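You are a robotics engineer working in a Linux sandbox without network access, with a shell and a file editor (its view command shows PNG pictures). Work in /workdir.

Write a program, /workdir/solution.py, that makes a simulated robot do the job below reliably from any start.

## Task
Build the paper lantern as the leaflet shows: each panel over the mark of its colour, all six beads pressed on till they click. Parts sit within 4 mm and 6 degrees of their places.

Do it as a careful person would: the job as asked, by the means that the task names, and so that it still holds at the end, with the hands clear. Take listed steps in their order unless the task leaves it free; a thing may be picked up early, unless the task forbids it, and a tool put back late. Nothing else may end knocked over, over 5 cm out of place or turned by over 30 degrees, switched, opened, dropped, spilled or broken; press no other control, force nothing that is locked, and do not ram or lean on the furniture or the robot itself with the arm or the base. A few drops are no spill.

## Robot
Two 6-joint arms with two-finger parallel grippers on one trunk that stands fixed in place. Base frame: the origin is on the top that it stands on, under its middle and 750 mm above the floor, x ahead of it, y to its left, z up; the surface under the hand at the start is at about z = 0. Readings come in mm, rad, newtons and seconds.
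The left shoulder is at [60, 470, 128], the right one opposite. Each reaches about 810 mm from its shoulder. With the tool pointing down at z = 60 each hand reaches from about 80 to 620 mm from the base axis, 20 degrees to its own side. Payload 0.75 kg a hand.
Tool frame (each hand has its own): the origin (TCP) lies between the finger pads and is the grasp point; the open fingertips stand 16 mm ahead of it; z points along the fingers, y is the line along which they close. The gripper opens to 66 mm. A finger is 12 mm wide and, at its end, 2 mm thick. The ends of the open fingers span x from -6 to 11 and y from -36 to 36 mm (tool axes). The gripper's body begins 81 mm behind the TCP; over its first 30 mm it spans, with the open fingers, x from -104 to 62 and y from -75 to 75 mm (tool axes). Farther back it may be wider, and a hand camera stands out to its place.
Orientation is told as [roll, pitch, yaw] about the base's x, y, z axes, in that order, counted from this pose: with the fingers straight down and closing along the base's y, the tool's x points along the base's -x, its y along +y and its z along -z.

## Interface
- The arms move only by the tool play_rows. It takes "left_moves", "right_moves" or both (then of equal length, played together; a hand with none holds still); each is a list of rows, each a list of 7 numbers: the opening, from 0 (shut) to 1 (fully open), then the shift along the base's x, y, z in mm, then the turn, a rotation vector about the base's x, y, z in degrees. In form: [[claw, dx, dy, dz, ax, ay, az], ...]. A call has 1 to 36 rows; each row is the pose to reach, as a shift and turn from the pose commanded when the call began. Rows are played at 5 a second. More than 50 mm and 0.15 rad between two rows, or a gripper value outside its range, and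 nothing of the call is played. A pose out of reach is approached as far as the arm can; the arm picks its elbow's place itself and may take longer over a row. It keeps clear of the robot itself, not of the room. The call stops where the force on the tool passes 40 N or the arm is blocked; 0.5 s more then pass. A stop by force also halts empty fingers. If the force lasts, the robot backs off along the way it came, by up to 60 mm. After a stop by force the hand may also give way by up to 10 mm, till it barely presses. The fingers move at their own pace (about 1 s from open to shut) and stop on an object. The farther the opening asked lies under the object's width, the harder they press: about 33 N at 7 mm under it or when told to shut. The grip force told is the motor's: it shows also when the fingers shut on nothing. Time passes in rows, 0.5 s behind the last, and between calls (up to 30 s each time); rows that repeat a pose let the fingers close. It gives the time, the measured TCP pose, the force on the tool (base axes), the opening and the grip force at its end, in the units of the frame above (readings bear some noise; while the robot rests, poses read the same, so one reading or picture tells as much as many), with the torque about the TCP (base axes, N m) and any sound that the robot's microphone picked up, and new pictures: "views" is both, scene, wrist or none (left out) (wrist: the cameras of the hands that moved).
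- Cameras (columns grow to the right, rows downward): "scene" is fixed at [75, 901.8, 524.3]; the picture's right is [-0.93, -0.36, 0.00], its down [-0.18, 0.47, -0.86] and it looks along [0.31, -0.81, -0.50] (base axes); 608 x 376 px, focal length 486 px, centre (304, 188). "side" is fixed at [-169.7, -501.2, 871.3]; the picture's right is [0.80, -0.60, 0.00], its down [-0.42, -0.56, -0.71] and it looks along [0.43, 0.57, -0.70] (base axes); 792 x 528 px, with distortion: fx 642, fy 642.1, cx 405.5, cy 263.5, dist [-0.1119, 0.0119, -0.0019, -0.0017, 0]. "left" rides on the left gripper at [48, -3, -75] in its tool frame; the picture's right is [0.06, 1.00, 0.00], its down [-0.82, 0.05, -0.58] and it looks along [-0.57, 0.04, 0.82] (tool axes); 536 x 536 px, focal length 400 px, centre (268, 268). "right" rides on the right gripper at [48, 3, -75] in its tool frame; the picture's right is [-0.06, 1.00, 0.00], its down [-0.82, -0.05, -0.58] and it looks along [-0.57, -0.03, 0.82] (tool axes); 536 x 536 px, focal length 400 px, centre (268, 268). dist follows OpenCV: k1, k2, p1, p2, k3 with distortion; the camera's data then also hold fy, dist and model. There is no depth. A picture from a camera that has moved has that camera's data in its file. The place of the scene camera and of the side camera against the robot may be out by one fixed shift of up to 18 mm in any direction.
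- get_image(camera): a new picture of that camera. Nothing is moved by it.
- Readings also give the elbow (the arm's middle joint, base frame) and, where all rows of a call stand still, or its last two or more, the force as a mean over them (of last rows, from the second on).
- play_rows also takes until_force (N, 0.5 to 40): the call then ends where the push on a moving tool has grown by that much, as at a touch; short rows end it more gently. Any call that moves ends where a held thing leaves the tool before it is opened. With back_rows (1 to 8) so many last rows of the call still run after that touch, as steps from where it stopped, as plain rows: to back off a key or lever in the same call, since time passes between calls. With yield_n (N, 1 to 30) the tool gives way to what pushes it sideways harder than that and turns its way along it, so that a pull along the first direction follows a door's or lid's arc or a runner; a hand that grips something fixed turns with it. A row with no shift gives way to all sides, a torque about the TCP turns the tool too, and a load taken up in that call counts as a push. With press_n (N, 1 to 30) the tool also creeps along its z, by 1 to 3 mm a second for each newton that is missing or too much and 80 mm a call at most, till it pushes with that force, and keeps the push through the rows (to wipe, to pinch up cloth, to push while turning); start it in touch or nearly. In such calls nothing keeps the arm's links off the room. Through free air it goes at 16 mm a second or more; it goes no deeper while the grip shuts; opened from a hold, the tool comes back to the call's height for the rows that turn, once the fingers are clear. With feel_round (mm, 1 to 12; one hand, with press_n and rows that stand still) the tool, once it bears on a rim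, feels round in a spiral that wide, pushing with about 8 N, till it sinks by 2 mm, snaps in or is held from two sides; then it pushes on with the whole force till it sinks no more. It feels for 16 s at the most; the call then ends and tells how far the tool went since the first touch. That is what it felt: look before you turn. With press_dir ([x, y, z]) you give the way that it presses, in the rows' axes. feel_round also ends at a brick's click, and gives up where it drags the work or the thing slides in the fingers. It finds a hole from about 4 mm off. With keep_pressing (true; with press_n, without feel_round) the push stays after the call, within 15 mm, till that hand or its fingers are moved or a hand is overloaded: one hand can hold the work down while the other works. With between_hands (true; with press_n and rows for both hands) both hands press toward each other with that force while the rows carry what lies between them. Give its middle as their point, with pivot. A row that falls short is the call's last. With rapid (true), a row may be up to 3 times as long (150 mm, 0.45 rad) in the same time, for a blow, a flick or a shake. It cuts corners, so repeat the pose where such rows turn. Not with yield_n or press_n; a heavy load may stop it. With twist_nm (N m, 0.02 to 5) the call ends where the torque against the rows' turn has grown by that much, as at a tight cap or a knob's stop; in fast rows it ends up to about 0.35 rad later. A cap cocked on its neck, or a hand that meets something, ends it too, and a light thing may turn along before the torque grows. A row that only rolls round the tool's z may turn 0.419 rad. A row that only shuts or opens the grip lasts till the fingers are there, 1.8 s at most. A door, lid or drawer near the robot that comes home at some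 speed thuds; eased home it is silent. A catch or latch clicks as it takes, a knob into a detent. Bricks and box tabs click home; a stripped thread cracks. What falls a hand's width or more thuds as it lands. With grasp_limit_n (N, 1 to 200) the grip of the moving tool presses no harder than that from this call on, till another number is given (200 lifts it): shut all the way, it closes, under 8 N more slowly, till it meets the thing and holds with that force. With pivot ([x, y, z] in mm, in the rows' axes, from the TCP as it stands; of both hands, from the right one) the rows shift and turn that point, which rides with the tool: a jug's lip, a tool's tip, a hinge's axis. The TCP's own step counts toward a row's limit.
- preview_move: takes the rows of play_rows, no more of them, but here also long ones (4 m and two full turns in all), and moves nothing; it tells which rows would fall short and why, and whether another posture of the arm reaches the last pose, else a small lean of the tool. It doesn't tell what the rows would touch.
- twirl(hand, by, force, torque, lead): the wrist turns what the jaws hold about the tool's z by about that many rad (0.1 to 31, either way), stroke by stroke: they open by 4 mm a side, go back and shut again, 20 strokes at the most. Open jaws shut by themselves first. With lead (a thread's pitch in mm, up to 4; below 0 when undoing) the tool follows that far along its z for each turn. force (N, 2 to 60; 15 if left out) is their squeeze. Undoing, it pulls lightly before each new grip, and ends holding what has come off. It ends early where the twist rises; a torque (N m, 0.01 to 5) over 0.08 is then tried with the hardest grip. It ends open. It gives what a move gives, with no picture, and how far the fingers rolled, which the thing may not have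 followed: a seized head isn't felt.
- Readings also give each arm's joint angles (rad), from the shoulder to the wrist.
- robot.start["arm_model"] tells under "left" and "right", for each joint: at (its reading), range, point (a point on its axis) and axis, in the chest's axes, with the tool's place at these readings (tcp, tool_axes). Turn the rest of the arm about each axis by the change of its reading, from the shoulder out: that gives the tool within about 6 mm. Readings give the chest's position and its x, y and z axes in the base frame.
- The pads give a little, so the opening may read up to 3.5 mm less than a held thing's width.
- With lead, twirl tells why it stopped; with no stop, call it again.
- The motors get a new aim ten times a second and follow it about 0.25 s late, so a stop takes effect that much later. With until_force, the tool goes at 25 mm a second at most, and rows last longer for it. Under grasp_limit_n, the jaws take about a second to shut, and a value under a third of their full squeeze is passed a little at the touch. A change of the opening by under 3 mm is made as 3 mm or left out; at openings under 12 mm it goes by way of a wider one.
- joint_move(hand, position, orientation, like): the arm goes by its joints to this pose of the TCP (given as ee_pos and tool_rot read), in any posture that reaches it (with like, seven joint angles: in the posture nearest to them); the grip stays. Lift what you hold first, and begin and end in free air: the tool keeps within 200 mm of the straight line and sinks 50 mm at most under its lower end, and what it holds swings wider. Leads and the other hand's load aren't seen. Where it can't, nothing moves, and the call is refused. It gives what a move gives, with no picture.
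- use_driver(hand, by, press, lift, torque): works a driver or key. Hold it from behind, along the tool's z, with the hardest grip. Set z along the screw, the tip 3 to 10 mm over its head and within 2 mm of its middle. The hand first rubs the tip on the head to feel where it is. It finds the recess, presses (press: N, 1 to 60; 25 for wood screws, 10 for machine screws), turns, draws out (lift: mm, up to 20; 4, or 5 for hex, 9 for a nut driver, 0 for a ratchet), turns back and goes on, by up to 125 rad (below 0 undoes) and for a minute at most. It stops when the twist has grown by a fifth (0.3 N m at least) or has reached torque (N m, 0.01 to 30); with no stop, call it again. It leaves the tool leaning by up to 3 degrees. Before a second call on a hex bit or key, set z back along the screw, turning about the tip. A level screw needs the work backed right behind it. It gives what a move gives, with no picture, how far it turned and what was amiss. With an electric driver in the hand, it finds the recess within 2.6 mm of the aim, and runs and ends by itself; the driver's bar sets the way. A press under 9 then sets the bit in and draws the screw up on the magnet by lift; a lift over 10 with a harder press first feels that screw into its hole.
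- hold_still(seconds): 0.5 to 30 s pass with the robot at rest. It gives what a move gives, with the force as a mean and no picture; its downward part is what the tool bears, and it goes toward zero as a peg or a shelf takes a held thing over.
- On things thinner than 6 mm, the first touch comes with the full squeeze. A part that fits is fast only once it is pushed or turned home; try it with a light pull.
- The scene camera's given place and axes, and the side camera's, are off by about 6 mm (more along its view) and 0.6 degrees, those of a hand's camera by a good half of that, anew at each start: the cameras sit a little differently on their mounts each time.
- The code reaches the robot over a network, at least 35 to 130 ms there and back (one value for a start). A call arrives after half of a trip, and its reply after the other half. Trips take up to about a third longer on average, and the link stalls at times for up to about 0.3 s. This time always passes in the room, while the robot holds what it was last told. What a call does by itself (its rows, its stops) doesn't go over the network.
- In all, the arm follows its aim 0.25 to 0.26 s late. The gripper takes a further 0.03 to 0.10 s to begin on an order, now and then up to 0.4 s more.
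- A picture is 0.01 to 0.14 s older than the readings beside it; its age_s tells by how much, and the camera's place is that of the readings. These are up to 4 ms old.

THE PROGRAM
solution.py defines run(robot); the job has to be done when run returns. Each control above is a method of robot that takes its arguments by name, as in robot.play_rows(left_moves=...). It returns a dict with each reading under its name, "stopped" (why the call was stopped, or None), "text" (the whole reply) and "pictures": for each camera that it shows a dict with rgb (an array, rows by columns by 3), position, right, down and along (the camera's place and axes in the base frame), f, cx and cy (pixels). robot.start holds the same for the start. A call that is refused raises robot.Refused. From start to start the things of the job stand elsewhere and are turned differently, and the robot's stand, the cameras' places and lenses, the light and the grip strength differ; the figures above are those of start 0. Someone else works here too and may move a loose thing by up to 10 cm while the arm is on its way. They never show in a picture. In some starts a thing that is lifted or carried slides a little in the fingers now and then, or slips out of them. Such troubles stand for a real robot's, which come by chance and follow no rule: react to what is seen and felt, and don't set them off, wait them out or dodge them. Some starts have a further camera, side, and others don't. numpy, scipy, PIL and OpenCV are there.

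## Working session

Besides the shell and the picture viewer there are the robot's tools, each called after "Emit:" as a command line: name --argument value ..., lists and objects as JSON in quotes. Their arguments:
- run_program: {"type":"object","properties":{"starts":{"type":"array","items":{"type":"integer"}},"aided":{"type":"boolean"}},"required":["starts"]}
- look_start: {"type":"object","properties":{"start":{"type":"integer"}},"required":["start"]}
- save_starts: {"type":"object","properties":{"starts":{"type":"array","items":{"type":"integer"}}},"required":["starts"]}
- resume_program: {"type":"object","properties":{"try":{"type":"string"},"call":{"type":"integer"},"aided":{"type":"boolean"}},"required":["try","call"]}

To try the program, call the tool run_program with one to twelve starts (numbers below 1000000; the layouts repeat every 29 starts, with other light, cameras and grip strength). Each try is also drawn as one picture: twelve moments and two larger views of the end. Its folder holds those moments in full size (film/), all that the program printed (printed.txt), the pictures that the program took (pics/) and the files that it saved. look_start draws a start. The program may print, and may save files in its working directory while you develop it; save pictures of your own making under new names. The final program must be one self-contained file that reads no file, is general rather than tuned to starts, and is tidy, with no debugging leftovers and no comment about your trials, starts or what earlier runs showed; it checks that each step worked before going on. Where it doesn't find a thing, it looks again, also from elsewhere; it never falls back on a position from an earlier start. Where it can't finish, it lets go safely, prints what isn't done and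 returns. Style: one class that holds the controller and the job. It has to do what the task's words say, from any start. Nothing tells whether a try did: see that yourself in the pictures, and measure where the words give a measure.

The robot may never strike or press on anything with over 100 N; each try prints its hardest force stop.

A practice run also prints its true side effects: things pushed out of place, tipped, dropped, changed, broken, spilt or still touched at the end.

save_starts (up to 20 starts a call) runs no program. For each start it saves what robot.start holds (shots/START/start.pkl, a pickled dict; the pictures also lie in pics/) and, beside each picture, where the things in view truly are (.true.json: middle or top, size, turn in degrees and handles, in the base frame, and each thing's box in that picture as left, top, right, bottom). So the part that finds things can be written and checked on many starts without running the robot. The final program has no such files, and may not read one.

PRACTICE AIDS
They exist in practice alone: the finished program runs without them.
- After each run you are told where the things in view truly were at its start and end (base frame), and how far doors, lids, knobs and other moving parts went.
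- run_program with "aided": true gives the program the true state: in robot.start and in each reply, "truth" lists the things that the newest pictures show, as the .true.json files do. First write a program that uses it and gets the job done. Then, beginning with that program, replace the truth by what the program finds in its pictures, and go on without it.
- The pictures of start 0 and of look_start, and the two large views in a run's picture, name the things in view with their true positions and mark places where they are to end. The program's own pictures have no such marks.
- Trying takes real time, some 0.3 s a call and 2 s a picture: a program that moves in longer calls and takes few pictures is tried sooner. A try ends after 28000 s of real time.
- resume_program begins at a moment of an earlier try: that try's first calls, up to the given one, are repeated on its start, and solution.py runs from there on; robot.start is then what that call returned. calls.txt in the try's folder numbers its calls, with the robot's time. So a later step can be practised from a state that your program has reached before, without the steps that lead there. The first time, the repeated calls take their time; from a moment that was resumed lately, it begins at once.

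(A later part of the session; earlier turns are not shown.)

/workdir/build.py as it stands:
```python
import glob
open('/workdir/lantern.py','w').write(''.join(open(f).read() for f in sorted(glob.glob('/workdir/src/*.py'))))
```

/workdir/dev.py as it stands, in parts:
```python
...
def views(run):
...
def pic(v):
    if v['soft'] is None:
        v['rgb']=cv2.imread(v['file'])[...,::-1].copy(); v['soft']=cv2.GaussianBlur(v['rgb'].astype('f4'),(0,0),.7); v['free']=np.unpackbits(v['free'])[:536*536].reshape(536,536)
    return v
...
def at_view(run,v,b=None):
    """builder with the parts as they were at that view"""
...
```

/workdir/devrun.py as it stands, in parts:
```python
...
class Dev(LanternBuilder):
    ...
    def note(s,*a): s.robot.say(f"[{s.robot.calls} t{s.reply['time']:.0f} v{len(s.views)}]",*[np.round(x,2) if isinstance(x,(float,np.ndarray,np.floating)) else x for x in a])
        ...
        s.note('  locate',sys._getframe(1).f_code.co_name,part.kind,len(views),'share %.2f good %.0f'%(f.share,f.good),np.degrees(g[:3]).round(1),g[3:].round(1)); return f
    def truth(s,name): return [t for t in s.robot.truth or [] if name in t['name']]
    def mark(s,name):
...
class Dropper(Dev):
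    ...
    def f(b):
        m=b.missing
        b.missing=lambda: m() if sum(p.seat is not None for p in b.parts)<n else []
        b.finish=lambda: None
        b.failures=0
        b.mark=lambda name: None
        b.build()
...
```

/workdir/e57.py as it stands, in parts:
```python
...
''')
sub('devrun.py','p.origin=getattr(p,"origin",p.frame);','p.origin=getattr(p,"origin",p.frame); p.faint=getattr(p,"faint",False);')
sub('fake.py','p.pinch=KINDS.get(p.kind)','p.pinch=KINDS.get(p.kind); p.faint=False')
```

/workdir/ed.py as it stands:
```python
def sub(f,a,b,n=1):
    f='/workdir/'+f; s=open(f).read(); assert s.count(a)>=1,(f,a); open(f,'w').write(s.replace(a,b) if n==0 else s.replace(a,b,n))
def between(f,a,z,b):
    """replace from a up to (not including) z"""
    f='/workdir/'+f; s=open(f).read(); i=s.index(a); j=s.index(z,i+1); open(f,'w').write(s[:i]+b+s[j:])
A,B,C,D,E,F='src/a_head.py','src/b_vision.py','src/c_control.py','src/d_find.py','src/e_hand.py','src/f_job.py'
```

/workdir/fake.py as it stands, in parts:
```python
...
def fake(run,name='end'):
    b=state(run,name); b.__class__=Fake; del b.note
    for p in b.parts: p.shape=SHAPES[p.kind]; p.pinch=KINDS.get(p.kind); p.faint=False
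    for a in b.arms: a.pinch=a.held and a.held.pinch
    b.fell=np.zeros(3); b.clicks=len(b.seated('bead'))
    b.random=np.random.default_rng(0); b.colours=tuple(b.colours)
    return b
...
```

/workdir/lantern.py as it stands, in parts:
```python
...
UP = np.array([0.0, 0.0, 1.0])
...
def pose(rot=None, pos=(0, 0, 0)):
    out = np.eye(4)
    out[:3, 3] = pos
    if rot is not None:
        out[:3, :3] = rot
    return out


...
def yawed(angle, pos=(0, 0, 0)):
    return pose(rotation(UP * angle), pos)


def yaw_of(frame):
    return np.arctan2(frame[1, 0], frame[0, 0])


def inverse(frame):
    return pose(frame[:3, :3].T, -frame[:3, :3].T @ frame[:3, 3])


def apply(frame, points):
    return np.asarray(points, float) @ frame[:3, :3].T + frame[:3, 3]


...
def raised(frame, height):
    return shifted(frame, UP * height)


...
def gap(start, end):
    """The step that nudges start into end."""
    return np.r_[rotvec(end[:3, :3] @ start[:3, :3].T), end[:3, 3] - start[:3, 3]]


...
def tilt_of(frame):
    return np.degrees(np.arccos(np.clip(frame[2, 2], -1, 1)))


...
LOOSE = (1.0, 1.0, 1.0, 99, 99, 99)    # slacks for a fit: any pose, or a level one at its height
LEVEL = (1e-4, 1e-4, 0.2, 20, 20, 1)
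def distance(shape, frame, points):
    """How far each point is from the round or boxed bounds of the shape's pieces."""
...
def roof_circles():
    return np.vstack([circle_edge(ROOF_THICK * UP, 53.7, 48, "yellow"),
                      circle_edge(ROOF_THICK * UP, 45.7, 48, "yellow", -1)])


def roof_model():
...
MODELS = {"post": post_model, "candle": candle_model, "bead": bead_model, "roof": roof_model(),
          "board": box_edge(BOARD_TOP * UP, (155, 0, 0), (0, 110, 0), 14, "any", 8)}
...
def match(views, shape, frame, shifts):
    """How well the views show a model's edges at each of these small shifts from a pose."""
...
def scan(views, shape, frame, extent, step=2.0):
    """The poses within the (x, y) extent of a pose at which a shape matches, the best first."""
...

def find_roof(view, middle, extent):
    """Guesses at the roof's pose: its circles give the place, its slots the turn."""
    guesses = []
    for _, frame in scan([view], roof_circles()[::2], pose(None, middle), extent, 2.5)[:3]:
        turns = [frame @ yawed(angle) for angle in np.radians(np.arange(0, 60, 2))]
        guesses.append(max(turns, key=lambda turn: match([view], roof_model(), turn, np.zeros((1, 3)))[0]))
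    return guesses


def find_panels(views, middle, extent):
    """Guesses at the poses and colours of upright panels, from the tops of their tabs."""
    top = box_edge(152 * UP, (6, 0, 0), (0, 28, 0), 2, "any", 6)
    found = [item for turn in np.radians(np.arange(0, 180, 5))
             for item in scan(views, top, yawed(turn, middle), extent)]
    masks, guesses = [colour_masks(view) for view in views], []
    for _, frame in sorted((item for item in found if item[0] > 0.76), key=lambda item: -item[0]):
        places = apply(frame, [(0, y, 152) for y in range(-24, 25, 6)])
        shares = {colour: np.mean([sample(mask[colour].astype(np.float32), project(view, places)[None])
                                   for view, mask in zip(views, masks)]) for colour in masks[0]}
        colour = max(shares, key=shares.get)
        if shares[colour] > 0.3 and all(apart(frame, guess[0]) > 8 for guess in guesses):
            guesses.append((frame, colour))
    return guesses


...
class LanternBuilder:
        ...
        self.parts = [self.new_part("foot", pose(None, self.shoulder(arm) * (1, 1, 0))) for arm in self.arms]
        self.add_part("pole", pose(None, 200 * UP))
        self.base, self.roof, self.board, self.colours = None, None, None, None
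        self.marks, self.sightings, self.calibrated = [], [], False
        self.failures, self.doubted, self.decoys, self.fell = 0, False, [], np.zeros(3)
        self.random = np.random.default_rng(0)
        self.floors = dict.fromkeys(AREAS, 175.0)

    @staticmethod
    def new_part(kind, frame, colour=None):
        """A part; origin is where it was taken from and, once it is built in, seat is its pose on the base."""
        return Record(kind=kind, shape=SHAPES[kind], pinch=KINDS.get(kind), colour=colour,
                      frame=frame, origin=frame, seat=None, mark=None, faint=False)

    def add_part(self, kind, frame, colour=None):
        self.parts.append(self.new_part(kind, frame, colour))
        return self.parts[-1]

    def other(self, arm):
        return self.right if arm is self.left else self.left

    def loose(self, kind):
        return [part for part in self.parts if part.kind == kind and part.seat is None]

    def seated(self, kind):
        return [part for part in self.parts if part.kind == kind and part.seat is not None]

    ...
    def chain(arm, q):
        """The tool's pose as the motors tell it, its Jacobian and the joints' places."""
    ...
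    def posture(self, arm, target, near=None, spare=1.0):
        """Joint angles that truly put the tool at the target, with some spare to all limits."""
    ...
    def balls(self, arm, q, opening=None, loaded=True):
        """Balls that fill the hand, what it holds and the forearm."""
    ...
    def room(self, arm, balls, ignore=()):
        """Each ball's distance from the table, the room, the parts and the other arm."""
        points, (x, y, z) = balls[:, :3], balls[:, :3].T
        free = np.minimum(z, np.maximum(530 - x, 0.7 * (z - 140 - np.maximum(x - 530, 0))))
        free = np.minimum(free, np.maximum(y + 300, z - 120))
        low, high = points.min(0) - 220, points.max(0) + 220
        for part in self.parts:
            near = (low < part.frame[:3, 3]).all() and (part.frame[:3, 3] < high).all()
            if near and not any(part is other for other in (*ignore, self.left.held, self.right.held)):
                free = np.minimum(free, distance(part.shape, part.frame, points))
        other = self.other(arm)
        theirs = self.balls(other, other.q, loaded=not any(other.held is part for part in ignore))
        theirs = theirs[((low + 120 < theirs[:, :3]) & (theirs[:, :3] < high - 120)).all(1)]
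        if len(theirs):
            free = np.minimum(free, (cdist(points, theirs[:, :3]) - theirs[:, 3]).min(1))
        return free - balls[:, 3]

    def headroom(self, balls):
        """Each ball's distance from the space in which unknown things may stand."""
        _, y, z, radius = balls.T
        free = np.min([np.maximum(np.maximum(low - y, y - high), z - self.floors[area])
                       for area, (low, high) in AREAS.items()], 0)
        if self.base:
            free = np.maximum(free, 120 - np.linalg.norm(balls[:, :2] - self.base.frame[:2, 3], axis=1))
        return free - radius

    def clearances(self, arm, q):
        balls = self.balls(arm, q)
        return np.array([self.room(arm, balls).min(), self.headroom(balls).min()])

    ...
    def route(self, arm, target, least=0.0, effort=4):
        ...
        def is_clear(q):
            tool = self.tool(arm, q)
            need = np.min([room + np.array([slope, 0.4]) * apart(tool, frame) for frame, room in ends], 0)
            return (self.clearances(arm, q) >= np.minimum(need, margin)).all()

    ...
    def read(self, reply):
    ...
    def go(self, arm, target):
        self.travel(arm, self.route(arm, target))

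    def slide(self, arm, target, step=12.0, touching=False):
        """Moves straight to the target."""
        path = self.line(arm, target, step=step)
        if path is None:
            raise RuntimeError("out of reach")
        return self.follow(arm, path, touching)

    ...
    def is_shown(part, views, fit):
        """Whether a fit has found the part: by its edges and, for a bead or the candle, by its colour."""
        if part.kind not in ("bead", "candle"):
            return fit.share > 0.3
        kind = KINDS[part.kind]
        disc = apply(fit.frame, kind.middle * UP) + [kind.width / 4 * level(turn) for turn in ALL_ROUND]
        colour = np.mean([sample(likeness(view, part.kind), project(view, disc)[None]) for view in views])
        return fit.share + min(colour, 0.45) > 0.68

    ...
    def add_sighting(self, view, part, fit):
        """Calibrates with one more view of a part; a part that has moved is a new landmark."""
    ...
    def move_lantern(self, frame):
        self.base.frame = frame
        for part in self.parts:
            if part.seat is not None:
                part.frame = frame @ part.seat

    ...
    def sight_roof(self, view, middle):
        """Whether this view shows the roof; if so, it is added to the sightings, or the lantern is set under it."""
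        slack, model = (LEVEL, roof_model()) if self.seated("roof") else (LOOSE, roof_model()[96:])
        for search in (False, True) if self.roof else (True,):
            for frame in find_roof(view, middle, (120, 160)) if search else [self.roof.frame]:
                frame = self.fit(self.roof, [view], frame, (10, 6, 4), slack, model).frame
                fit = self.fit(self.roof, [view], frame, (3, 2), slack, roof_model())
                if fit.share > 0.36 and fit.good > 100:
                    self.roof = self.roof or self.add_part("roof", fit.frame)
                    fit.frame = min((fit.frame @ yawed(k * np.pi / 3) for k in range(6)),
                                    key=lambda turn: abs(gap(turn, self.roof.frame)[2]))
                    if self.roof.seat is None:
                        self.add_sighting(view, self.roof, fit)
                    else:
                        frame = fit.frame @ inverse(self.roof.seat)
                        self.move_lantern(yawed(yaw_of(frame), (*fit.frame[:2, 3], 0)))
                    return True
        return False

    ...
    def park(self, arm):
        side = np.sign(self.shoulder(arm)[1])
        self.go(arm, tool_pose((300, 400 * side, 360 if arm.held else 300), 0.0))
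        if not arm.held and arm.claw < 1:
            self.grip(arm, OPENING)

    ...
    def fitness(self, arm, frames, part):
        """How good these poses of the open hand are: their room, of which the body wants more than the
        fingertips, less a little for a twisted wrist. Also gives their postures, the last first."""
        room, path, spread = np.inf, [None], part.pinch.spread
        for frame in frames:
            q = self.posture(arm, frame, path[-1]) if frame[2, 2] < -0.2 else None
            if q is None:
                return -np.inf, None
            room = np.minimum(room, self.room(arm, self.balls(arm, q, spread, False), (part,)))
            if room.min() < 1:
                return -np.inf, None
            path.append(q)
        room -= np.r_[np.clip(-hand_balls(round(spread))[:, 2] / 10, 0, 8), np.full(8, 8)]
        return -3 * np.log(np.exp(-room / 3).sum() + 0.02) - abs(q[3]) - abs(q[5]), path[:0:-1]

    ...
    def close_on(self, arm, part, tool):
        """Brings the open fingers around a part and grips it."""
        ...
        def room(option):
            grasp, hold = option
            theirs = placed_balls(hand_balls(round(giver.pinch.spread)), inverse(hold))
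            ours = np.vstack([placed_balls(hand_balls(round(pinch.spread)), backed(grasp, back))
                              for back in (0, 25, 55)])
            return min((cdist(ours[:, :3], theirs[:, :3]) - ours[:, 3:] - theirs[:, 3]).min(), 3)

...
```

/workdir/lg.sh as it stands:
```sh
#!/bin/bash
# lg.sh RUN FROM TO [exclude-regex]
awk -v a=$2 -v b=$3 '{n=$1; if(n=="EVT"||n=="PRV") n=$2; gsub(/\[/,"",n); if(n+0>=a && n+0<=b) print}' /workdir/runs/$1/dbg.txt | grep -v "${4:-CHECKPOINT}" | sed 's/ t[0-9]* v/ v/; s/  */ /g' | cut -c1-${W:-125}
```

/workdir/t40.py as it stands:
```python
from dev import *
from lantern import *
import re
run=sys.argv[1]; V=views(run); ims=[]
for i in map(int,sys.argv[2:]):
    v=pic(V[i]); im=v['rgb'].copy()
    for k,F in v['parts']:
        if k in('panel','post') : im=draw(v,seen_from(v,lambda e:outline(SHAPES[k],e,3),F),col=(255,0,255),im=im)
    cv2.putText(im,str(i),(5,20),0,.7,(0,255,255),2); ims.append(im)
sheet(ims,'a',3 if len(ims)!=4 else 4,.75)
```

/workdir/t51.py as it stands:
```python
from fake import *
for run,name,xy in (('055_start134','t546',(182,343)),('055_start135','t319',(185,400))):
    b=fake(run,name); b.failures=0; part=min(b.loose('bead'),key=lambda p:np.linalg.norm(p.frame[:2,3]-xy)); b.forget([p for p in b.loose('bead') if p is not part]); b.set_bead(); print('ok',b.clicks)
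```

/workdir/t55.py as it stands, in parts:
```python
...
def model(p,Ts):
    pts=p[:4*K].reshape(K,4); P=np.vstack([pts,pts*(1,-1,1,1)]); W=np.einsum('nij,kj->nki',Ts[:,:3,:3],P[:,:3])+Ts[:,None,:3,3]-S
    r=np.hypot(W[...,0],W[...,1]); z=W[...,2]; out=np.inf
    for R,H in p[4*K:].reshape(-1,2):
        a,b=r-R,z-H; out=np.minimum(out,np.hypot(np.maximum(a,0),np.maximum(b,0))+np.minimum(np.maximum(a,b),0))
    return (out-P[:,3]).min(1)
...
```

View /workdir/v/a.png

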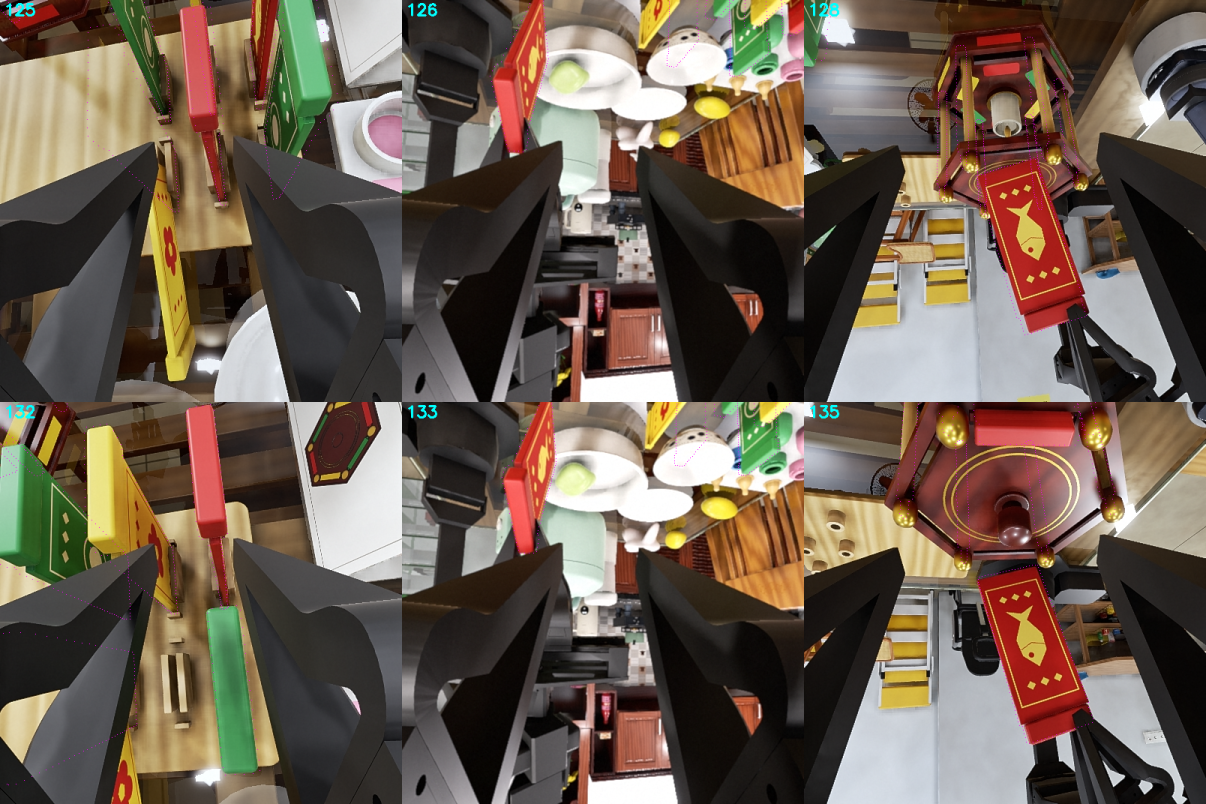

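```bash
cd /workdir && W=170 ./lg.sh 072_start207 205 262 'CHECKPOINT\|check_hold' | grep -v ^PRV | head -50; python3 t40.py 072_start207 56 57 58 59 62 63;  sed -n 222,240p runs/072_start207/calls.txt | cut -c1-150
```

```text
[221 v59] fit panel 4 share 0.36 good 204 [0.4 1. 1.4] [-2.4 0.8 -0.8]
[221 v59] fit panel 4 share 0.46 good 425 [0.1 0.6 1.4] [-0.3 0.6 -2.7]
[221 v59] fit panel 4 share 0.52 good 408 [0. 1. 1.4] [-1.1 0.9 -2.2]
[221 v59] fit panel 4 share 0.61 good 357 [-0.4 1.3 0.9] [-1.2 1. -2. ]
[221 v59] fit panel 4 share 0.49 good 235 [-0.5 -0. 1.6] [-0.5 -1.5 -1.7]
[221 v59] fit panel 4 share 0.53 good 174 [0.1 0.4 1.4] [-0.6 1.9 -1.5]
[222 v59] plan left roof [ 257. -249. 7.] score -inf lean False cpu 0.0
[222 v59] plan right roof [ 257. -249. 7.] score 3.7 lean 20 cpu 0.6
[224 v60] locate take roof 1 share 0.72 good 170 [ 0. 0.6 -0.3] [-1.6 -0.4 0. ]
[226 v60] settle 0.87 in 2
[227 v60] slide lag [-0.7 0.8 1.5] [-0.2, 2.1, 2.3] open 48.0
[228 v60] grip right 0 -> 24.8 32.6
[236 v63] fit base 1 share 0.00 good 0 [-0. 0. 0.] [0. 0. 0.]
[236 v63] locate register base 1 share 0.00 good 0 [-0. 0. 0.] [0. 0. 0.]
[236 v63] fit base 1 share 0.53 good 242 [ 0. 0. -0.9] [-3.6 -2.2 0.2]
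[236 v63] fit base 1 share 0.54 good 259 [-0. 0. -0.9] [-4.6 -1.3 -0.8]
[236 v63] hold roof [-0.9 0.2 -0.4] [-2.2 -1.5 1.6] open 24.8 z 38.2
[239 v63] settle 0.88 in 3
[240 v63] slide lag [-0.3 0.4 -0.2] [4.2, 11.8, 1.8] open 24.8
[241 v63] slide lag [-0.2 0.1 1.4] [3.7, 9.8, 1.7] open 24.8
[242 v63] grip right 48.0 -> 47.8 0.1
[244 v64] locate verify roof 1 share 0.69 good 146 [-0.2 -0.5 -0.7] [-0.4 -2.5 0.4]
[246 v64] grip right 66.0 -> 65.8 0.0
[250 v66] fit roof 2 share 0.32 good 207 [-0.2 -0.3 -0.7] [-3.7 -2. -0.1]
[256 v69] identify bead True [292.3 310.3 8. ] tilt 0
[256 v69] plan left bead [292. 310. 8.] score -2.3 lean 0 cpu 7.1
[258 v70] locate take bead 1 share 0.73 good 43 [-0.3 -0.4 -0. ] [ 0. -0.6 -0.2]
[260 v70] settle 0.90 in 2
[261 v70] slide lag [ 0.9 0.4 -0.4] [1.0, -0.1, 3.1] open 27.0
[262 v70] grip left 0 -> 16.3 32.6
222 395.7 s play_rows
223 400.3 s play_rows
224 400.4 s get_image
225 402.4 s play_rows
226 404.1 s play_rows
227 406.1 s play_rows
228 407.8 s play_rows
229 409.6 s play_rows
230 418.3 s play_rows
231 419.7 s play_rows
232 424.1 s play_rows
233 424.2 s get_image
234 427.3 s play_rows
235 427.5 s get_image
236 427.6 s get_image
237 430.6 s play_rows
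238 432.2 s play_rows
239 433.9 s play_rows
240 435.2 s play_rows
```

View /workdir/v/a.png

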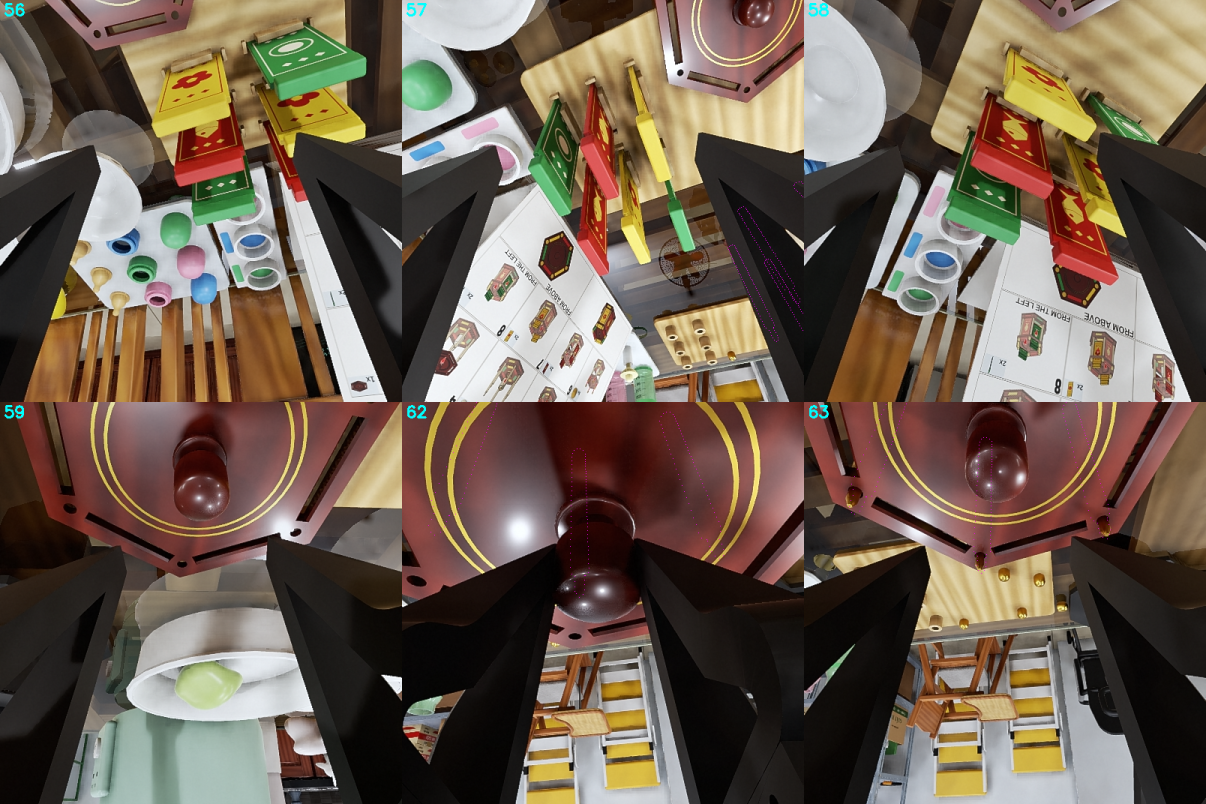

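```bash
cd /workdir && cat > solution.py <<'EOF'
def run(robot):
    robot.get_image(camera='scene')
EOF
```

```text
(no output)
```

Emit:
resume_program --try "072_start207" --call 231

```text
start 207: the program ran to its end; ended at 420 s after 1 calls; force stops 0; side effects: pl roof is still touched; picture: runs/073_start207/film.png
truly, at the start (base frame, mm): lantern base middle [221.0, 70.0, 20.0], turned 11.0 degrees; bamboo post middle [470.0, 455.0, 90.0], turned -90.0 degrees; bamboo post middle [470.0, 380.0, 90.0], turned -90.0 degrees; bamboo post middle [470.0, 305.0, 90.0], turned -90.0 degrees; bamboo post middle [410.0, 455.0, 90.0], turned -90.0 degrees; bamboo post middle [410.0, 380.0, 90.0], turned -90.0 degrees; bamboo post middle [410.0, 305.0, 90.0], turned -90.0 degrees; battery candle middle [210.0, 282.0, 42.0], turned -98.0 degrees; lantern roof middle [253.0, -251.0, 30.0], turned 85.0 degrees; red lantern panel middle [469.0, -122.0, 84.0], turned -89.0 degrees; yellow lantern panel middle [423.0, -122.0, 84.0], turned -89.0 degrees; green lantern panel middle [377.0, -123.0, 84.0], turned -89.0 degrees; red lantern panel middle [424.0, -212.0, 84.0], turned -89.0 degrees; yellow lantern panel middle [378.0, -213.0, 84.0], turned -89.0 degrees; green lantern panel middle [470.0, -212.0, 84.0], turned -89.0 degrees; gold bead middle [362.0, 474.0, 18.0], turned -166.0 degrees
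truly, at the end (base frame, mm): lantern base middle [221.0, 70.0, 20.0], turned 11.0 degrees; bamboo post middle [248.0, 147.0, 90.0], turned -150.0 degrees; bamboo post middle [140.0, 55.0, 90.0], turned -167.0 degrees; bamboo post middle [194.0, -7.0, 90.0], turned -166.0 degrees; bamboo post middle [167.0, 132.0, 90.0], turned -166.0 degrees; bamboo post middle [301.0, 85.0, 90.0], turned -138.0 degrees; bamboo post middle [274.0, 8.0, 90.0], turned -138.0 degrees; battery candle middle [220.0, 69.0, 66.0], turned -141.0 degrees; lantern roof middle [226.0, 78.0, 213.0], turned -108.0 degrees; red lantern panel middle [469.0, -122.0, 84.0], turned -89.0 degrees; yellow lantern panel middle [423.0, -122.0, 84.0], turned -89.0 degrees; green lantern panel middle [378.0, -123.0, 84.0], turned -89.0 degrees; red lantern panel middle [424.0, -212.0, 84.0], turned -89.0 degrees; yellow lantern panel middle [380.0, -291.0, 43.0], turned 93.0 degrees; green lantern panel middle [470.0, -212.0, 84.0], turned -89.0 degrees; gold bead middle [362.0, 474.0, 18.0], turned -166.0 degrees
```

Emit:
resume_program --try "072_start207" --call 224

```text
start 207: the program ran to its end; ended at 401 s after 1 calls; force stops 0; side effects: none; picture: runs/074_start207/film.png
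truly, at the start (base frame, mm): lantern base middle [221.0, 70.0, 20.0], turned 11.0 degrees; bamboo post middle [470.0, 455.0, 90.0], turned -90.0 degrees; bamboo post middle [470.0, 380.0, 90.0], turned -90.0 degrees; bamboo post middle [470.0, 305.0, 90.0], turned -90.0 degrees; bamboo post middle [410.0, 455.0, 90.0], turned -90.0 degrees; bamboo post middle [410.0, 380.0, 90.0], turned -90.0 degrees; bamboo post middle [410.0, 305.0, 90.0], turned -90.0 degrees; battery candle middle [210.0, 282.0, 42.0], turned -98.0 degrees; lantern roof middle [253.0, -251.0, 30.0], turned 85.0 degrees; red lantern panel middle [469.0, -122.0, 84.0], turned -89.0 degrees; yellow lantern panel middle [423.0, -122.0, 84.0], turned -89.0 degrees; green lantern panel middle [377.0, -123.0, 84.0], turned -89.0 degrees; red lantern panel middle [424.0, -212.0, 84.0], turned -89.0 degrees; yellow lantern panel middle [378.0, -213.0, 84.0], turned -89.0 degrees; green lantern panel middle [470.0, -212.0, 84.0], turned -89.0 degrees; gold bead middle [362.0, 474.0, 18.0], turned -166.0 degrees
truly, at the end (base frame, mm): lantern base middle [221.0, 70.0, 20.0], turned 11.0 degrees; bamboo post middle [248.0, 147.0, 90.0], turned -150.0 degrees; bamboo post middle [140.0, 55.0, 90.0], turned -167.0 degrees; bamboo post middle [194.0, -7.0, 90.0], turned -166.0 degrees; bamboo post middle [167.0, 132.0, 90.0], turned -166.0 degrees; bamboo post middle [301.0, 85.0, 90.0], turned -138.0 degrees; bamboo post middle [274.0, 8.0, 90.0], turned -138.0 degrees; battery candle middle [220.0, 69.0, 66.0], turned -141.0 degrees; lantern roof middle [253.0, -251.0, 30.0], turned 85.0 degrees; red lantern panel middle [469.0, -122.0, 84.0], turned -89.0 degrees; yellow lantern panel middle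 [423.0, -122.0, 84.0], turned -89.0 degrees; green lantern panel middle [377.0, -123.0, 84.0], turned -89.0 degrees; red lantern panel middle [424.0, -212.0, 84.0], turned -89.0 degrees; yellow lantern panel middle [378.0, -213.0, 84.0], turned -89.0 degrees; green lantern panel middle [470.0, -212.0, 84.0], turned -89.0 degrees; gold bead middle [362.0, 474.0, 18.0], turned -166.0 degrees
```

```bash
cd /workdir && cat > t74.py <<'EOF'
from fake import *
run='072_start207'; V=views(run); b=fake(run,'s08'); v=V[59]
b.parts=[p for p in b.parts]; roof=b.roof; roof.seat=None; roof.frame=dict(v['parts'])['roof']
a=b.right; a.q=v['q']; a.command=a.q+a.sag; a.claw=48/66; a.opening=48; b.left.q=V[55]['q']; b.park(b.left)
hold=inverse(V[62]['tool'])@V[62]['held'][0][1]
tool=roof.frame@inverse(hold); print('grasp',tool[:3,3],tool[:3,0],tool[:3,2])
pan=min(b.loose('panel'),key=lambda p:np.linalg.norm(p.frame[:2,3]-(378,-213))); print(pan.frame[:3,3])
send=b.send
def spy(arm,cmds):
    if arm is a:
        out=[]
        for q in cmds:
            q=q-arm.sag; B=b.balls(arm,q); d=distance(pan.shape,pan.frame,B[:,:3])-B[:,3]; k=d.argmin(); T=b.tool(arm,q)
            if d[k]<45: print('  ',T[:3,3].round(),'q5 %.2f'%q[5],'d %.0f'%d[k],'ball',apply(inverse(T),B[k,:3]).round(),B[k,3],'at',B[k,:3].round())
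        print('send',len(cmds))
    return send(arm,cmds)
b.send=spy
b.close_on(a,roof,tool); b.slide(a,raised(b.tool(a),40),step=10.)
b.go(a,V[62]['tool'])
EOF
python3 t74.py
```

```text
grasp [ 257.67 -249.06   44.47] [-0.17  0.92 -0.34] [ 0.05 -0.34 -0.94]
[ 385.49 -215.54    6.27]
send 20
send 7
send 3
   [ 260. -247.   59.] q5 2.47 d 34 ball [37. 95. 27.] 1.0 at [ 348. -205.   22.]
   [ 259. -247.   69.] q5 2.46 d 34 ball [37. 95. 27.] 1.0 at [ 348. -205.   32.]
   [ 259. -247.   79.] q5 2.45 d 34 ball [37. 95. 27.] 1.0 at [ 348. -205.   42.]
   [ 259. -248.   89.] q5 2.44 d 34 ball [37. 95. 27.] 1.0 at [ 348. -205.   52.]
   [ 259. -248.   89.] q5 2.44 d 34 ball [37. 95. 27.] 1.0 at [ 348. -205.   52.]
send 5
   [ 271. -234.  107.] q5 2.42 d 22 ball [37. 95. 27.] 1.0 at [ 359. -192.   68.]
   [ 282. -222.  132.] q5 2.39 d 12 ball [37. 95. 27.] 1.0 at [ 370. -180.   93.]
   [ 292. -212.  157.] q5 2.36 d 3 ball [17. 89. 34.] 1.0 at [ 378. -192.  118.]
   [ 299. -204.  183.] q5 2.33 d -1 ball [-3. 83. 41.] 1.0 at [ 384. -205.  144.]
   [ 299. -204.  183.] q5 2.33 d -1 ball [-3. 83. 41.] 1.0 at [ 384. -205.  144.]
   [ 296. -193.  187.] q5 2.24 d -2 ball [-13.  81.  45.] 1.0 at [ 380. -196.  145.]
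   [ 296. -184.  191.] q5 2.15 d -2 ball [-52.  69.  59.] 1.0 at [ 382. -222.  146.]
   [ 295. -176.  194.] q5 2.06 d -3 ball [-52.  69.  59.] 1.0 at [ 383. -205.  147.]
   [ 294. -167.  199.] q5 1.97 d -1 ball [-52.  69.  59.] 1.0 at [ 383. -187.  148.]
   [ 292. -159.  203.] q5 1.88 d 8 ball [-58.  48.  61.] 1.0 at [ 369. -186.  151.]
   [ 291. -150.  207.] q5 1.79 d 16 ball [-60.  38.  62.] 1.0 at [ 363. -179.  154.]
   [ 289. -142.  211.] q5 1.70 d 24 ball [-63.  27.  63.] 1.0 at [ 359. -172.  157.]
   [ 287. -134.  216.] q5 1.61 d 29 ball [-68.   6.  65.] 1.0 at [ 351. -177.  161.]
   [ 285. -126.  220.] q5 1.52 d 32 ball [-74. -15.  67.] 1.0 at [ 347. -182.  164.]
   [ 283. -118.  225.] q5 1.42 d 36 ball [-74. -15.  67.] 1.0 at [ 349. -167.  167.]
send 40
```

```bash
cd /workdir && cat >> t74.py <<'EOF'
b.send=send
print('end',b.clearances(a,a.q))
a.q=b.posture(a,raised(tool,40)); print('start',b.clearances(a,a.q))
B=b.balls(a,a.q)
for p in b.parts: 
    d=(distance(p.shape,p.frame,B[:,:3])-B[:,3]).min()
    if d<40: print(p.kind,d)
r=b.room(a,B); print(B[r.argmin()],r.min())
EOF
python3 t74.py | tail -8
```

```text
   [ 285. -126.  220.] q5 1.52 d 32 ball [-74. -15.  67.] 1.0 at [ 347. -182.  164.]
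   [ 283. -118.  225.] q5 1.42 d 36 ball [-74. -15.  67.] 1.0 at [ 349. -167.  167.]
send 40
end [ 15.66 156.96]
start [-43.12  15.26]
panel 35.93761361216053
rack 32.922126285482335
[ 259.47 -342.12   46.99    1.  ] -43.115929986484616
```

```bash
cd /workdir && cat > e1.py <<'EOF'
from ed import *
sub(C,'''        """Each ball's distance from the table, the room, the parts and the other arm."""
        points, (x, y, z) = balls[:, :3], balls[:, :3].T
        free = np.minimum(z, np.maximum(530 - x, 0.7 * (z - 140 - np.maximum(x - 530, 0))))
        free = np.minimum(free, np.maximum(y + 300, z - 120))
''','''        """Each ball's distance from the table, the parts and the other arm."""
        points, free = balls[:, :3], balls[:, 2]
''')
sub(C,'''    def headroom(self, balls):
''','''    @staticmethod
    def leeway(balls):
        """Each ball's distance from the leaflet's stand ahead and from the things to the right of the work."""
        x, y, z, radius = balls.T
        ahead = np.maximum(530 - x, 0.7 * (z - 140 - np.maximum(x - 530, 0)))
        return np.minimum(ahead, np.maximum(y + 300, z - 120)) - radius

    def headroom(self, balls):
''')
sub(C,"np.array([self.room(arm, balls).min(), self.headroom(balls).min()])","np.array([self.room(arm, balls).min(), self.leeway(balls).min(), self.headroom(balls).min()])")
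sub(C,"np.array([slope, 0.4])","np.array([slope, slope, 0.4])")
sub(E,'''            room = np.minimum(room, self.room(arm, self.balls(arm, q, spread, False), (part,)))
''','''            balls = self.balls(arm, q, spread, False)
            room = np.minimum(room, np.minimum(self.room(arm, balls, (part,)), self.leeway(balls)))
''')
between(B,'def find_roof(view, middle, extent):','def find_panels','''def find_roof(view, middle, extent):
    """Yields guesses at the roof's pose, also on top of something: its circles give the place, its slots the turn."""
    for rise in (0, 20):
        for _, frame in scan([view], roof_circles()[::2], pose(None, middle + rise * UP), extent, 2.5)[:3]:
            turns = [frame @ yawed(angle) for angle in np.radians(np.arange(0, 60, 2))]
            yield max(turns, key=lambda turn: match([view], roof_model(), turn, np.zeros((1, 3)))[0])


''')
s=open('/workdir/'+C).read(); i=s.index('        slack, model = (LEVEL, roof_model()) if')
s=s[:i]+'''        slack, model = LEVEL if self.seated("roof") else LOOSE, MODELS["roof"]
        for guess in itertools.chain([self.roof.frame] if self.roof else [], find_roof(view, middle, (120, 160))):
            starts = (self.fit(self.roof, [view], guess, (10, 6, 4), slack, model[len(roof_circles()):]),
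                      self.fit(self.roof, [view], guess, (24, 16, 10, 6, 4), slack, model))
            fit = max((self.fit(self.roof, [view], start.frame, (3, 2), slack, model) for start in starts),
                      key=lambda fit: fit.good)
            if fit.share > 0.36 and fit.good > 100:
                self.roof = self.roof or self.add_part("roof", fit.frame)
                fit.frame = min((fit.frame @ yawed(k * np.pi / 3) for k in range(6)),
                                key=lambda turn: abs(gap(turn, self.roof.frame)[2]))
                if self.roof.seat is None:
                    self.add_sighting(view, self.roof, fit)
                else:
                    frame = fit.frame @ inverse(self.roof.seat)
                    self.move_lantern(yawed(yaw_of(frame), (*fit.frame[:2, 3], 0)))
                return True
        return False
'''
open('/workdir/'+C,'w').write(s)
sub(B,'match([view], roof_model(), turn','match([view], MODELS["roof"], turn')
sub(C,'''            return fit.share > 0.3
''','''            return fit.share > 0.35
''')
sub('devrun.py',"    def truth(s,name):","""    def go(s,arm,target):
        q=s.posture(arm,target); c=[s.clearances(arm,x)[0] for x in (arm.q,q) if x is not None]
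        if min(c)<2: s.note('TIGHT',sys._getframe(1).f_code.co_name,np.array(c))
        return super().go(arm,target)
    def truth(s,name):""")
EOF
python3 e1.py && python3 build.py && python3 t74.py | sed -n 8,30p; cat > t73.py <<'EOF'
from dev import *
from lantern import *
import time
for run,idx in (('072_start224',range(68,74)),('072_start207',range(49,56)),('072_start228',range(40,60))):
  V=views(run)
  for i in idx:
    v=pic(V[i])
    if v['hand']!='right': continue
    b=at_view(run,v); b.add_sighting=lambda v,p,f:print('   %.2f'%f.share,f.frame[:3,3],'%.0f'%tilt_of(f.frame),end=' '); R=dict(V[idx[0]]['parts']).get('roof')
    if 'roof' not in dict(v['parts']): b.roof=None
    else: b.roof.seat=None
    t=time.time(); print(i,b.sight_roof(v,R[:3,3] if R is not None else b.base.frame[:3,3]*(0,1,0)+(225,-310,8)),'%.1f'%(time.time()-t))
EOF
python3 t73.py
```

```text
   [ 259. -247.   79.] q5 2.45 d 34 ball [37. 95. 27.] 1.0 at [ 348. -205.   42.]
   [ 259. -248.   89.] q5 2.44 d 34 ball [37. 95. 27.] 1.0 at [ 348. -205.   52.]
   [ 259. -248.   89.] q5 2.44 d 34 ball [37. 95. 27.] 1.0 at [ 348. -205.   52.]
send 5
   [ 261. -243.  114.] q5 2.43 d 32 ball [37. 95. 27.] 1.0 at [ 349. -201.   77.]
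   [ 261. -241.  139.] q5 2.41 d 32 ball [37. 95. 27.] 1.0 at [ 350. -198.  102.]
   [ 261. -240.  165.] q5 2.39 d 33 ball [37. 95. 27.] 1.0 at [ 349. -197.  128.]
   [ 261. -240.  165.] q5 2.39 d 33 ball [37. 95. 27.] 1.0 at [ 349. -197.  128.]
   [ 262. -229.  164.] q5 2.29 d 36 ball [27. 92. 30.] 1.0 at [ 345. -189.  123.]
   [ 263. -218.  169.] q5 2.20 d 35 ball [-52.  69.  59.] 1.0 at [ 350. -257.  124.]
   [ 264. -208.  174.] q5 2.11 d 30 ball [-52.  69.  59.] 1.0 at [ 353. -237.  126.]
   [ 265. -198.  179.] q5 2.02 d 28 ball [-52.  69.  59.] 1.0 at [ 354. -218.  128.]
   [ 265. -188.  184.] q5 1.92 d 26 ball [-52.  69.  59.] 1.0 at [ 355. -198.  131.]
   [ 265. -177.  189.] q5 1.83 d 26 ball [-52.  69.  59.] 1.0 at [ 355. -179.  135.]
   [ 265. -168.  195.] q5 1.74 d 35 ball [-58.  48.  61.] 1.0 at [ 343. -179.  140.]
   [ 264. -158.  200.] q5 1.64 d 42 ball [-60.  38.  62.] 1.0 at [ 339. -170.  144.]
send 39
end [ 15.66 184.94 156.96]
start [ 32.92 -43.12  15.26]
panel 35.93761361216053
rack 32.922126285482335
[ 345.78 -207.07   46.26    1.  ] 32.922126285482335
   0.68 [271.02  23.59  20.14] 9 68 True 0.5
   0.73 [271.16  23.36  20.01] 9 69 True 0.4
   0.75 [270.83  23.81  19.81] 9 70 True 0.5
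   0.69 [271.08  23.33  19.89] 9 71 True 0.5
   0.74 [270.86  23.39  19.96] 9 72 True 0.4
   0.69 [270.76  23.68  19.78] 9 73 True 0.1
   0.81 [ 259.54 -245.75    6.96] 1 49 True 0.4
   0.85 [ 259.82 -248.2     6.83] 1 50 True 0.1
   0.83 [ 259.04 -249.86    6.71] 0 51 True 0.1
   0.76 [ 257.92 -249.09    6.74] 1 52 True 0.1
   0.79 [ 257.66 -249.07    6.97] 0 53 True 0.1
   0.82 [ 257.72 -249.6     7.1 ] 1 54 True 0.1
55 False 0.8
   0.58 [ 229.79 -101.89    6.22] 0 46 True 0.4
   0.62 [ 229.65 -102.56    6.3 ] 0 47 True 0.1
   0.65 [ 229.57 -102.69    6.12] 0 48 True 0.1
   0.57 [ 229.31 -103.29    5.65] 1 49 True 0.1
   0.60 [ 229.37 -103.3     6.37] 0 50 True 0.1
   0.54 [ 229.83 -103.36    8.09] 0 51 True 0.1
52 False 0.8
53 False 0.7
54 False 0.8
55 False 0.8
   0.55 [233.09 233.11 206.52] 2 57 True 0.1
   0.52 [232.73 233.36 205.91] 2 58 True 0.1
```

```bash
cd /workdir && grep -A3 "locate take \(post\|panel\) 1 share 0.\(2\|3\)" runs/0[5-7]*/dbg.txt | cut -c1-170; python3 t51.py | tail -2;  (python3 t8.py 4 > o4.txt 2>&1 & python3 t8.py 17 > o17.txt 2>&1 & python3 t8.py 20 > o20.txt 2>&1; wait); tail -n 4 o4.txt o17.txt o20.txt; nproc
```

```text
runs/050_start127/dbg.txt:[337 t604 v113]   locate take post 1 share 0.34 good 31 [-0.   0.7 -0.1] [ 8.8  3.7 -0. ]
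runs/050_start127/dbg.txt-[339 t608 v113]   settle 0.72 in 2
runs/050_start127/dbg.txt-[340 t610 v113]   slide lag [-0.1  1.1  1. ] [6.4, -4.4, -0.6] open 33.6
runs/050_start127/dbg.txt-[341 t612 v113]   grip left 0 -> 0.0 26.3
--
runs/050_start127/dbg.txt:[453 t769 v146]   locate take post 1 share 0.27 good 22 [ 0.3 -0.   0.1] [ 2.1 -0.8 -0. ]
runs/050_start127/dbg.txt-[453 t769 v146] TROUBLE the post is not where it was take:1495 < take_fallen_post:1702 < set_post:1735 < build:1997
runs/050_start127/dbg.txt-[453 t769 v146] CHECKPOINT t453
runs/050_start127/dbg.txt-[472 t802 v154] identify_fallen left [297. 336.  63.] False [362. 286.   9.] [ 1.   -0.05 -0.05] [([417.0, 486.0, 14.0], 135.0, 90)]
--
runs/050_start131/dbg.txt:[202 t378 v69]   locate take post 1 share 0.22 good 13 [-0.  -0.1  0.2] [-2.2 -1.1 -0. ]
runs/050_start131/dbg.txt-[202 t378 v69] TROUBLE the post is not where it was take:1495 < take_fallen_post:1702 < set_post:1735 < build:1997
runs/050_start131/dbg.txt-[202 t378 v69] CHECKPOINT t202
runs/050_start131/dbg.txt-[211 t396 v72] plan left post [472. 434.   7.] score 11.5 lean 0 cpu 0.9
--
runs/066_start178/dbg.txt:[979 t1257 v163]   locate take panel 1 share 0.29 good 24 [-0.   0.5 -0.1] [ 0.4  2.2 -0.1]
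runs/066_start178/dbg.txt-[979 t1257 v163] TROUBLE the panel is not where it was take:1551 < take_panel:1935 < set_panel:1892 < build:2079
runs/066_start178/dbg.txt-[979 t1257 v163] CHECKPOINT t979
runs/066_start178/dbg.txt-[983 t1262 v163]   grip right 66.0 -> 65.8 0.0
--
runs/072_start207/dbg.txt:[902 t1210 v140]   locate take panel 1 share 0.31 good 30 [-0.5  1.2 -0.3] [ 0.3  2.  -0.2]
runs/072_start207/dbg.txt-[904 t1213 v140]   settle 1.00 in 2
runs/072_start207/dbg.txt-[905 t1215 v140]   slide lag [-0.2 -1.  -0.3] [0.8, 0.3, 2.5] open 25.9
runs/072_start207/dbg.txt-[906 t1217 v140]   grip right 0 -> 0.0 25.6
ok 1
ok 2
Still running in the background as job /tmp/bash_jobs.1000/b175529a44d5 (pid 15194).
```

```bash
cd /workdir; nproc; ps aux | grep t8.py | head; tail -n 4 o4.txt o17.txt o20.txt; cat t8.py
```

```text
2
agent    15474  0.0  0.0   4320  2700 ?        S    06:19   0:00 grep t8.py
==> o4.txt <==
rearranged bead 154 -> 90 cpu 4
rearranged bead 90 -> 0 cpu 2
The lantern is built.
rows/5 1507 cpu 190

==> o17.txt <==
rearranged bead 86 -> 90 cpu 6
rearranged bead 90 -> 0 cpu 3
The lantern is built.
rows/5 1260 cpu 107

==> o20.txt <==
"""whole-job dry run on a true layout"""
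from fake import *
import json,glob
def things(n):
    T={}
    for f in glob.glob(f'/workdir/shots/{n}/pics/*.true.json'):
        for t in json.load(open(f))['things']: T[t['name'],tuple(t['centre'])]=t
    return list(T.values())
class Dry(Fake):
    def T(s,name): return [t for t in s.things if name in t['name']]
    def fr(s,t,h,extra=0):
        F=yawed(np.radians(t['yaw']+extra))@pose(rotation((0,np.radians(t.get('tilt',0)),0))); return shifted(F,np.array(t['centre'])-h*F[:3,2])
    def sight_base(s,v):
        if not s.base: s.base=s.add_part('base',s.fr(s.T('base')[0],20)); s.colours=('red','yellow','green')*2
        return True
    def sight_roof(s,v,m):
        s.roof=s.roof or s.add_part('roof',s.fr(s.T('roof')[0],22)); return True
    def survey_posts(s):
        for t in s.T('post'): s.add_part('post',s.fr(t,82)); s.add_part('cup',s.fr(t,82))
        s.floors['left']=85.
    def survey_board(s):
        assert not s.board,'second survey'
        c=np.mean([t['centre'] for t in s.T('post')],0); s.board=s.add_part('board',pose(None,(c[0]-100,c[1],0))); s.floors['left']=30.
        s.add_part('candle',s.fr(s.T('candle')[0],34))
        for t in s.T('bead'): s.add_part('bead',s.fr(t,9.5))
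        if BEADS: s.forget(s.loose('bead')[1:])
        r=np.random.default_rng(s.n)
        while len(s.loose('bead'))<6:
            p=np.array([r.uniform(190,400),c[1]+r.uniform(-100,100),8]); tilt=r.choice([0,0,0,86,125,154])
            if min(distance(q.shape,q.frame,p[None]+9*UP)[0] for q in s.parts if q is not s.board)>16: s.add_part('bead',s.fr(dict(yaw=r.uniform(0,360),tilt=tilt,centre=p+9.5*UP),9.5))
    def survey_panels(s):
        if not s.loose('panel'):
            for t in s.T('panel'): t['tilt']=0; F=s.fr(t,76,90); s.add_part('panel',F,t['name'].split()[0]); s.add_part('rack',F)
        s.floors['right']=60.
    def start_up(s):
        for a,l in zip(s.arms,LENS): a.lens=l
        super().start_up()
BEADS=0
LENS=[a.lens for a in state('025_start0').arms]
if __name__=="__main__":
  pass
for n in map(int,sys.argv[1:]) if __name__=="__main__" else []:
    st=pickle.load(open(f'/workdir/shots/{n}/start.pkl','rb')); b=Dry(Record(start=st,Refused=KeyboardInterrupt)); b.things=things(n); b.n=n
    c=time.process_time(); print('== layout',n,len(b.T('post')),len(b.T('panel')))
    try: b.build()
    except Exception: print(traceback.format_exc()[-600:])
    print('rows/5',b.t//5,'cpu %.0f'%(time.process_time()-c),flush=True)
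```

```bash
cd /workdir && kill 15205; (timeout 280 python3 -u -c "
import faulthandler,sys; faulthandler.dump_traceback_later(130,repeat=True)
sys.argv=['t8.py','20']; exec(open('t8.py').read())" 2>&1 | cut -c1-200 | tail -50)
```

```text
rearranged bead 90 -> 90 cpu 5
rearranged bead 90 -> 90 cpu 5
rearranged bead 90 -> 90 cpu 5
rearranged bead 90 -> 90 cpu 5
TROUBLE the bead does not stand up take_upright < set_bead < build
rearranged bead 90 -> 90 cpu 4
rearranged bead 90 -> 90 cpu 4
rearranged bead 90 -> 90 cpu 4
rearranged bead 90 -> 90 cpu 5
rearranged bead 90 -> 90 cpu 4
TROUBLE the bead does not stand up take_upright < set_bead < build
rearranged bead 90 -> 90 cpu 5
rearranged bead 90 -> 90 cpu 7
rearranged bead 90 -> 90 cpu 7
rearranged bead 90 -> 90 cpu 7
rearranged bead 90 -> 90 cpu 7
TROUBLE the bead does not stand up take_upright < set_bead < build
rearranged bead 90 -> 90 cpu 7
rearranged bead 90 -> 90 cpu 5
rearranged bead 90 -> 90 cpu 4
rearranged bead 90 -> 90 cpu 4
rearranged bead 90 -> 90 cpu 4
TROUBLE the bead does not stand up take_upright < set_bead < build
rearranged bead 90 -> 90 cpu 4
rearranged bead 90 -> 90 cpu 4
rearranged bead 90 -> 90 cpu 5
Timeout (0:02:10)!
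Thread 0x00007f08d6d5c780 (most recent call first):
  File "/workdir/lantern.py", line 71 in rotvec
  File "/workdir/lantern.py", line 110 in gap
  File "/workdir/lantern.py", line 812 in solve
  File "/workdir/lantern.py", line 844 in posture
  File "/workdir/lantern.py", line 1498 in fitness
  File "/workdir/lantern.py", line 1513 in <genexpr>
  File "/workdir/lantern.py", line 1513 in ranked
  File "/workdir/lantern.py", line 1528 in best_seat
  File "/workdir/lantern.py", line 1548 in plan
  File "/workdir/lantern.py", line 1772 in rearrange
  File "/workdir/fake.py", line 40 in rearrange
  File "/workdir/lantern.py", line 1785 in take_upright
  File "/workdir/lantern.py", line 1872 in set_bead
  File "/workdir/lantern.py", line 2109 in build
  File "<string>", line 45 in <module>
  File "<string>", line 3 in <module>
rearranged bead 90 -> 90 cpu 4
rearranged bead 90 -> 90 cpu 4
TROUBLE the bead does not stand up take_upright < set_bead < build
rearranged bead 90 -> 90 cpu 4
rearranged bead 90 -> 90 cpu 4
rearranged bead 90 -> 90 cpu 4
```

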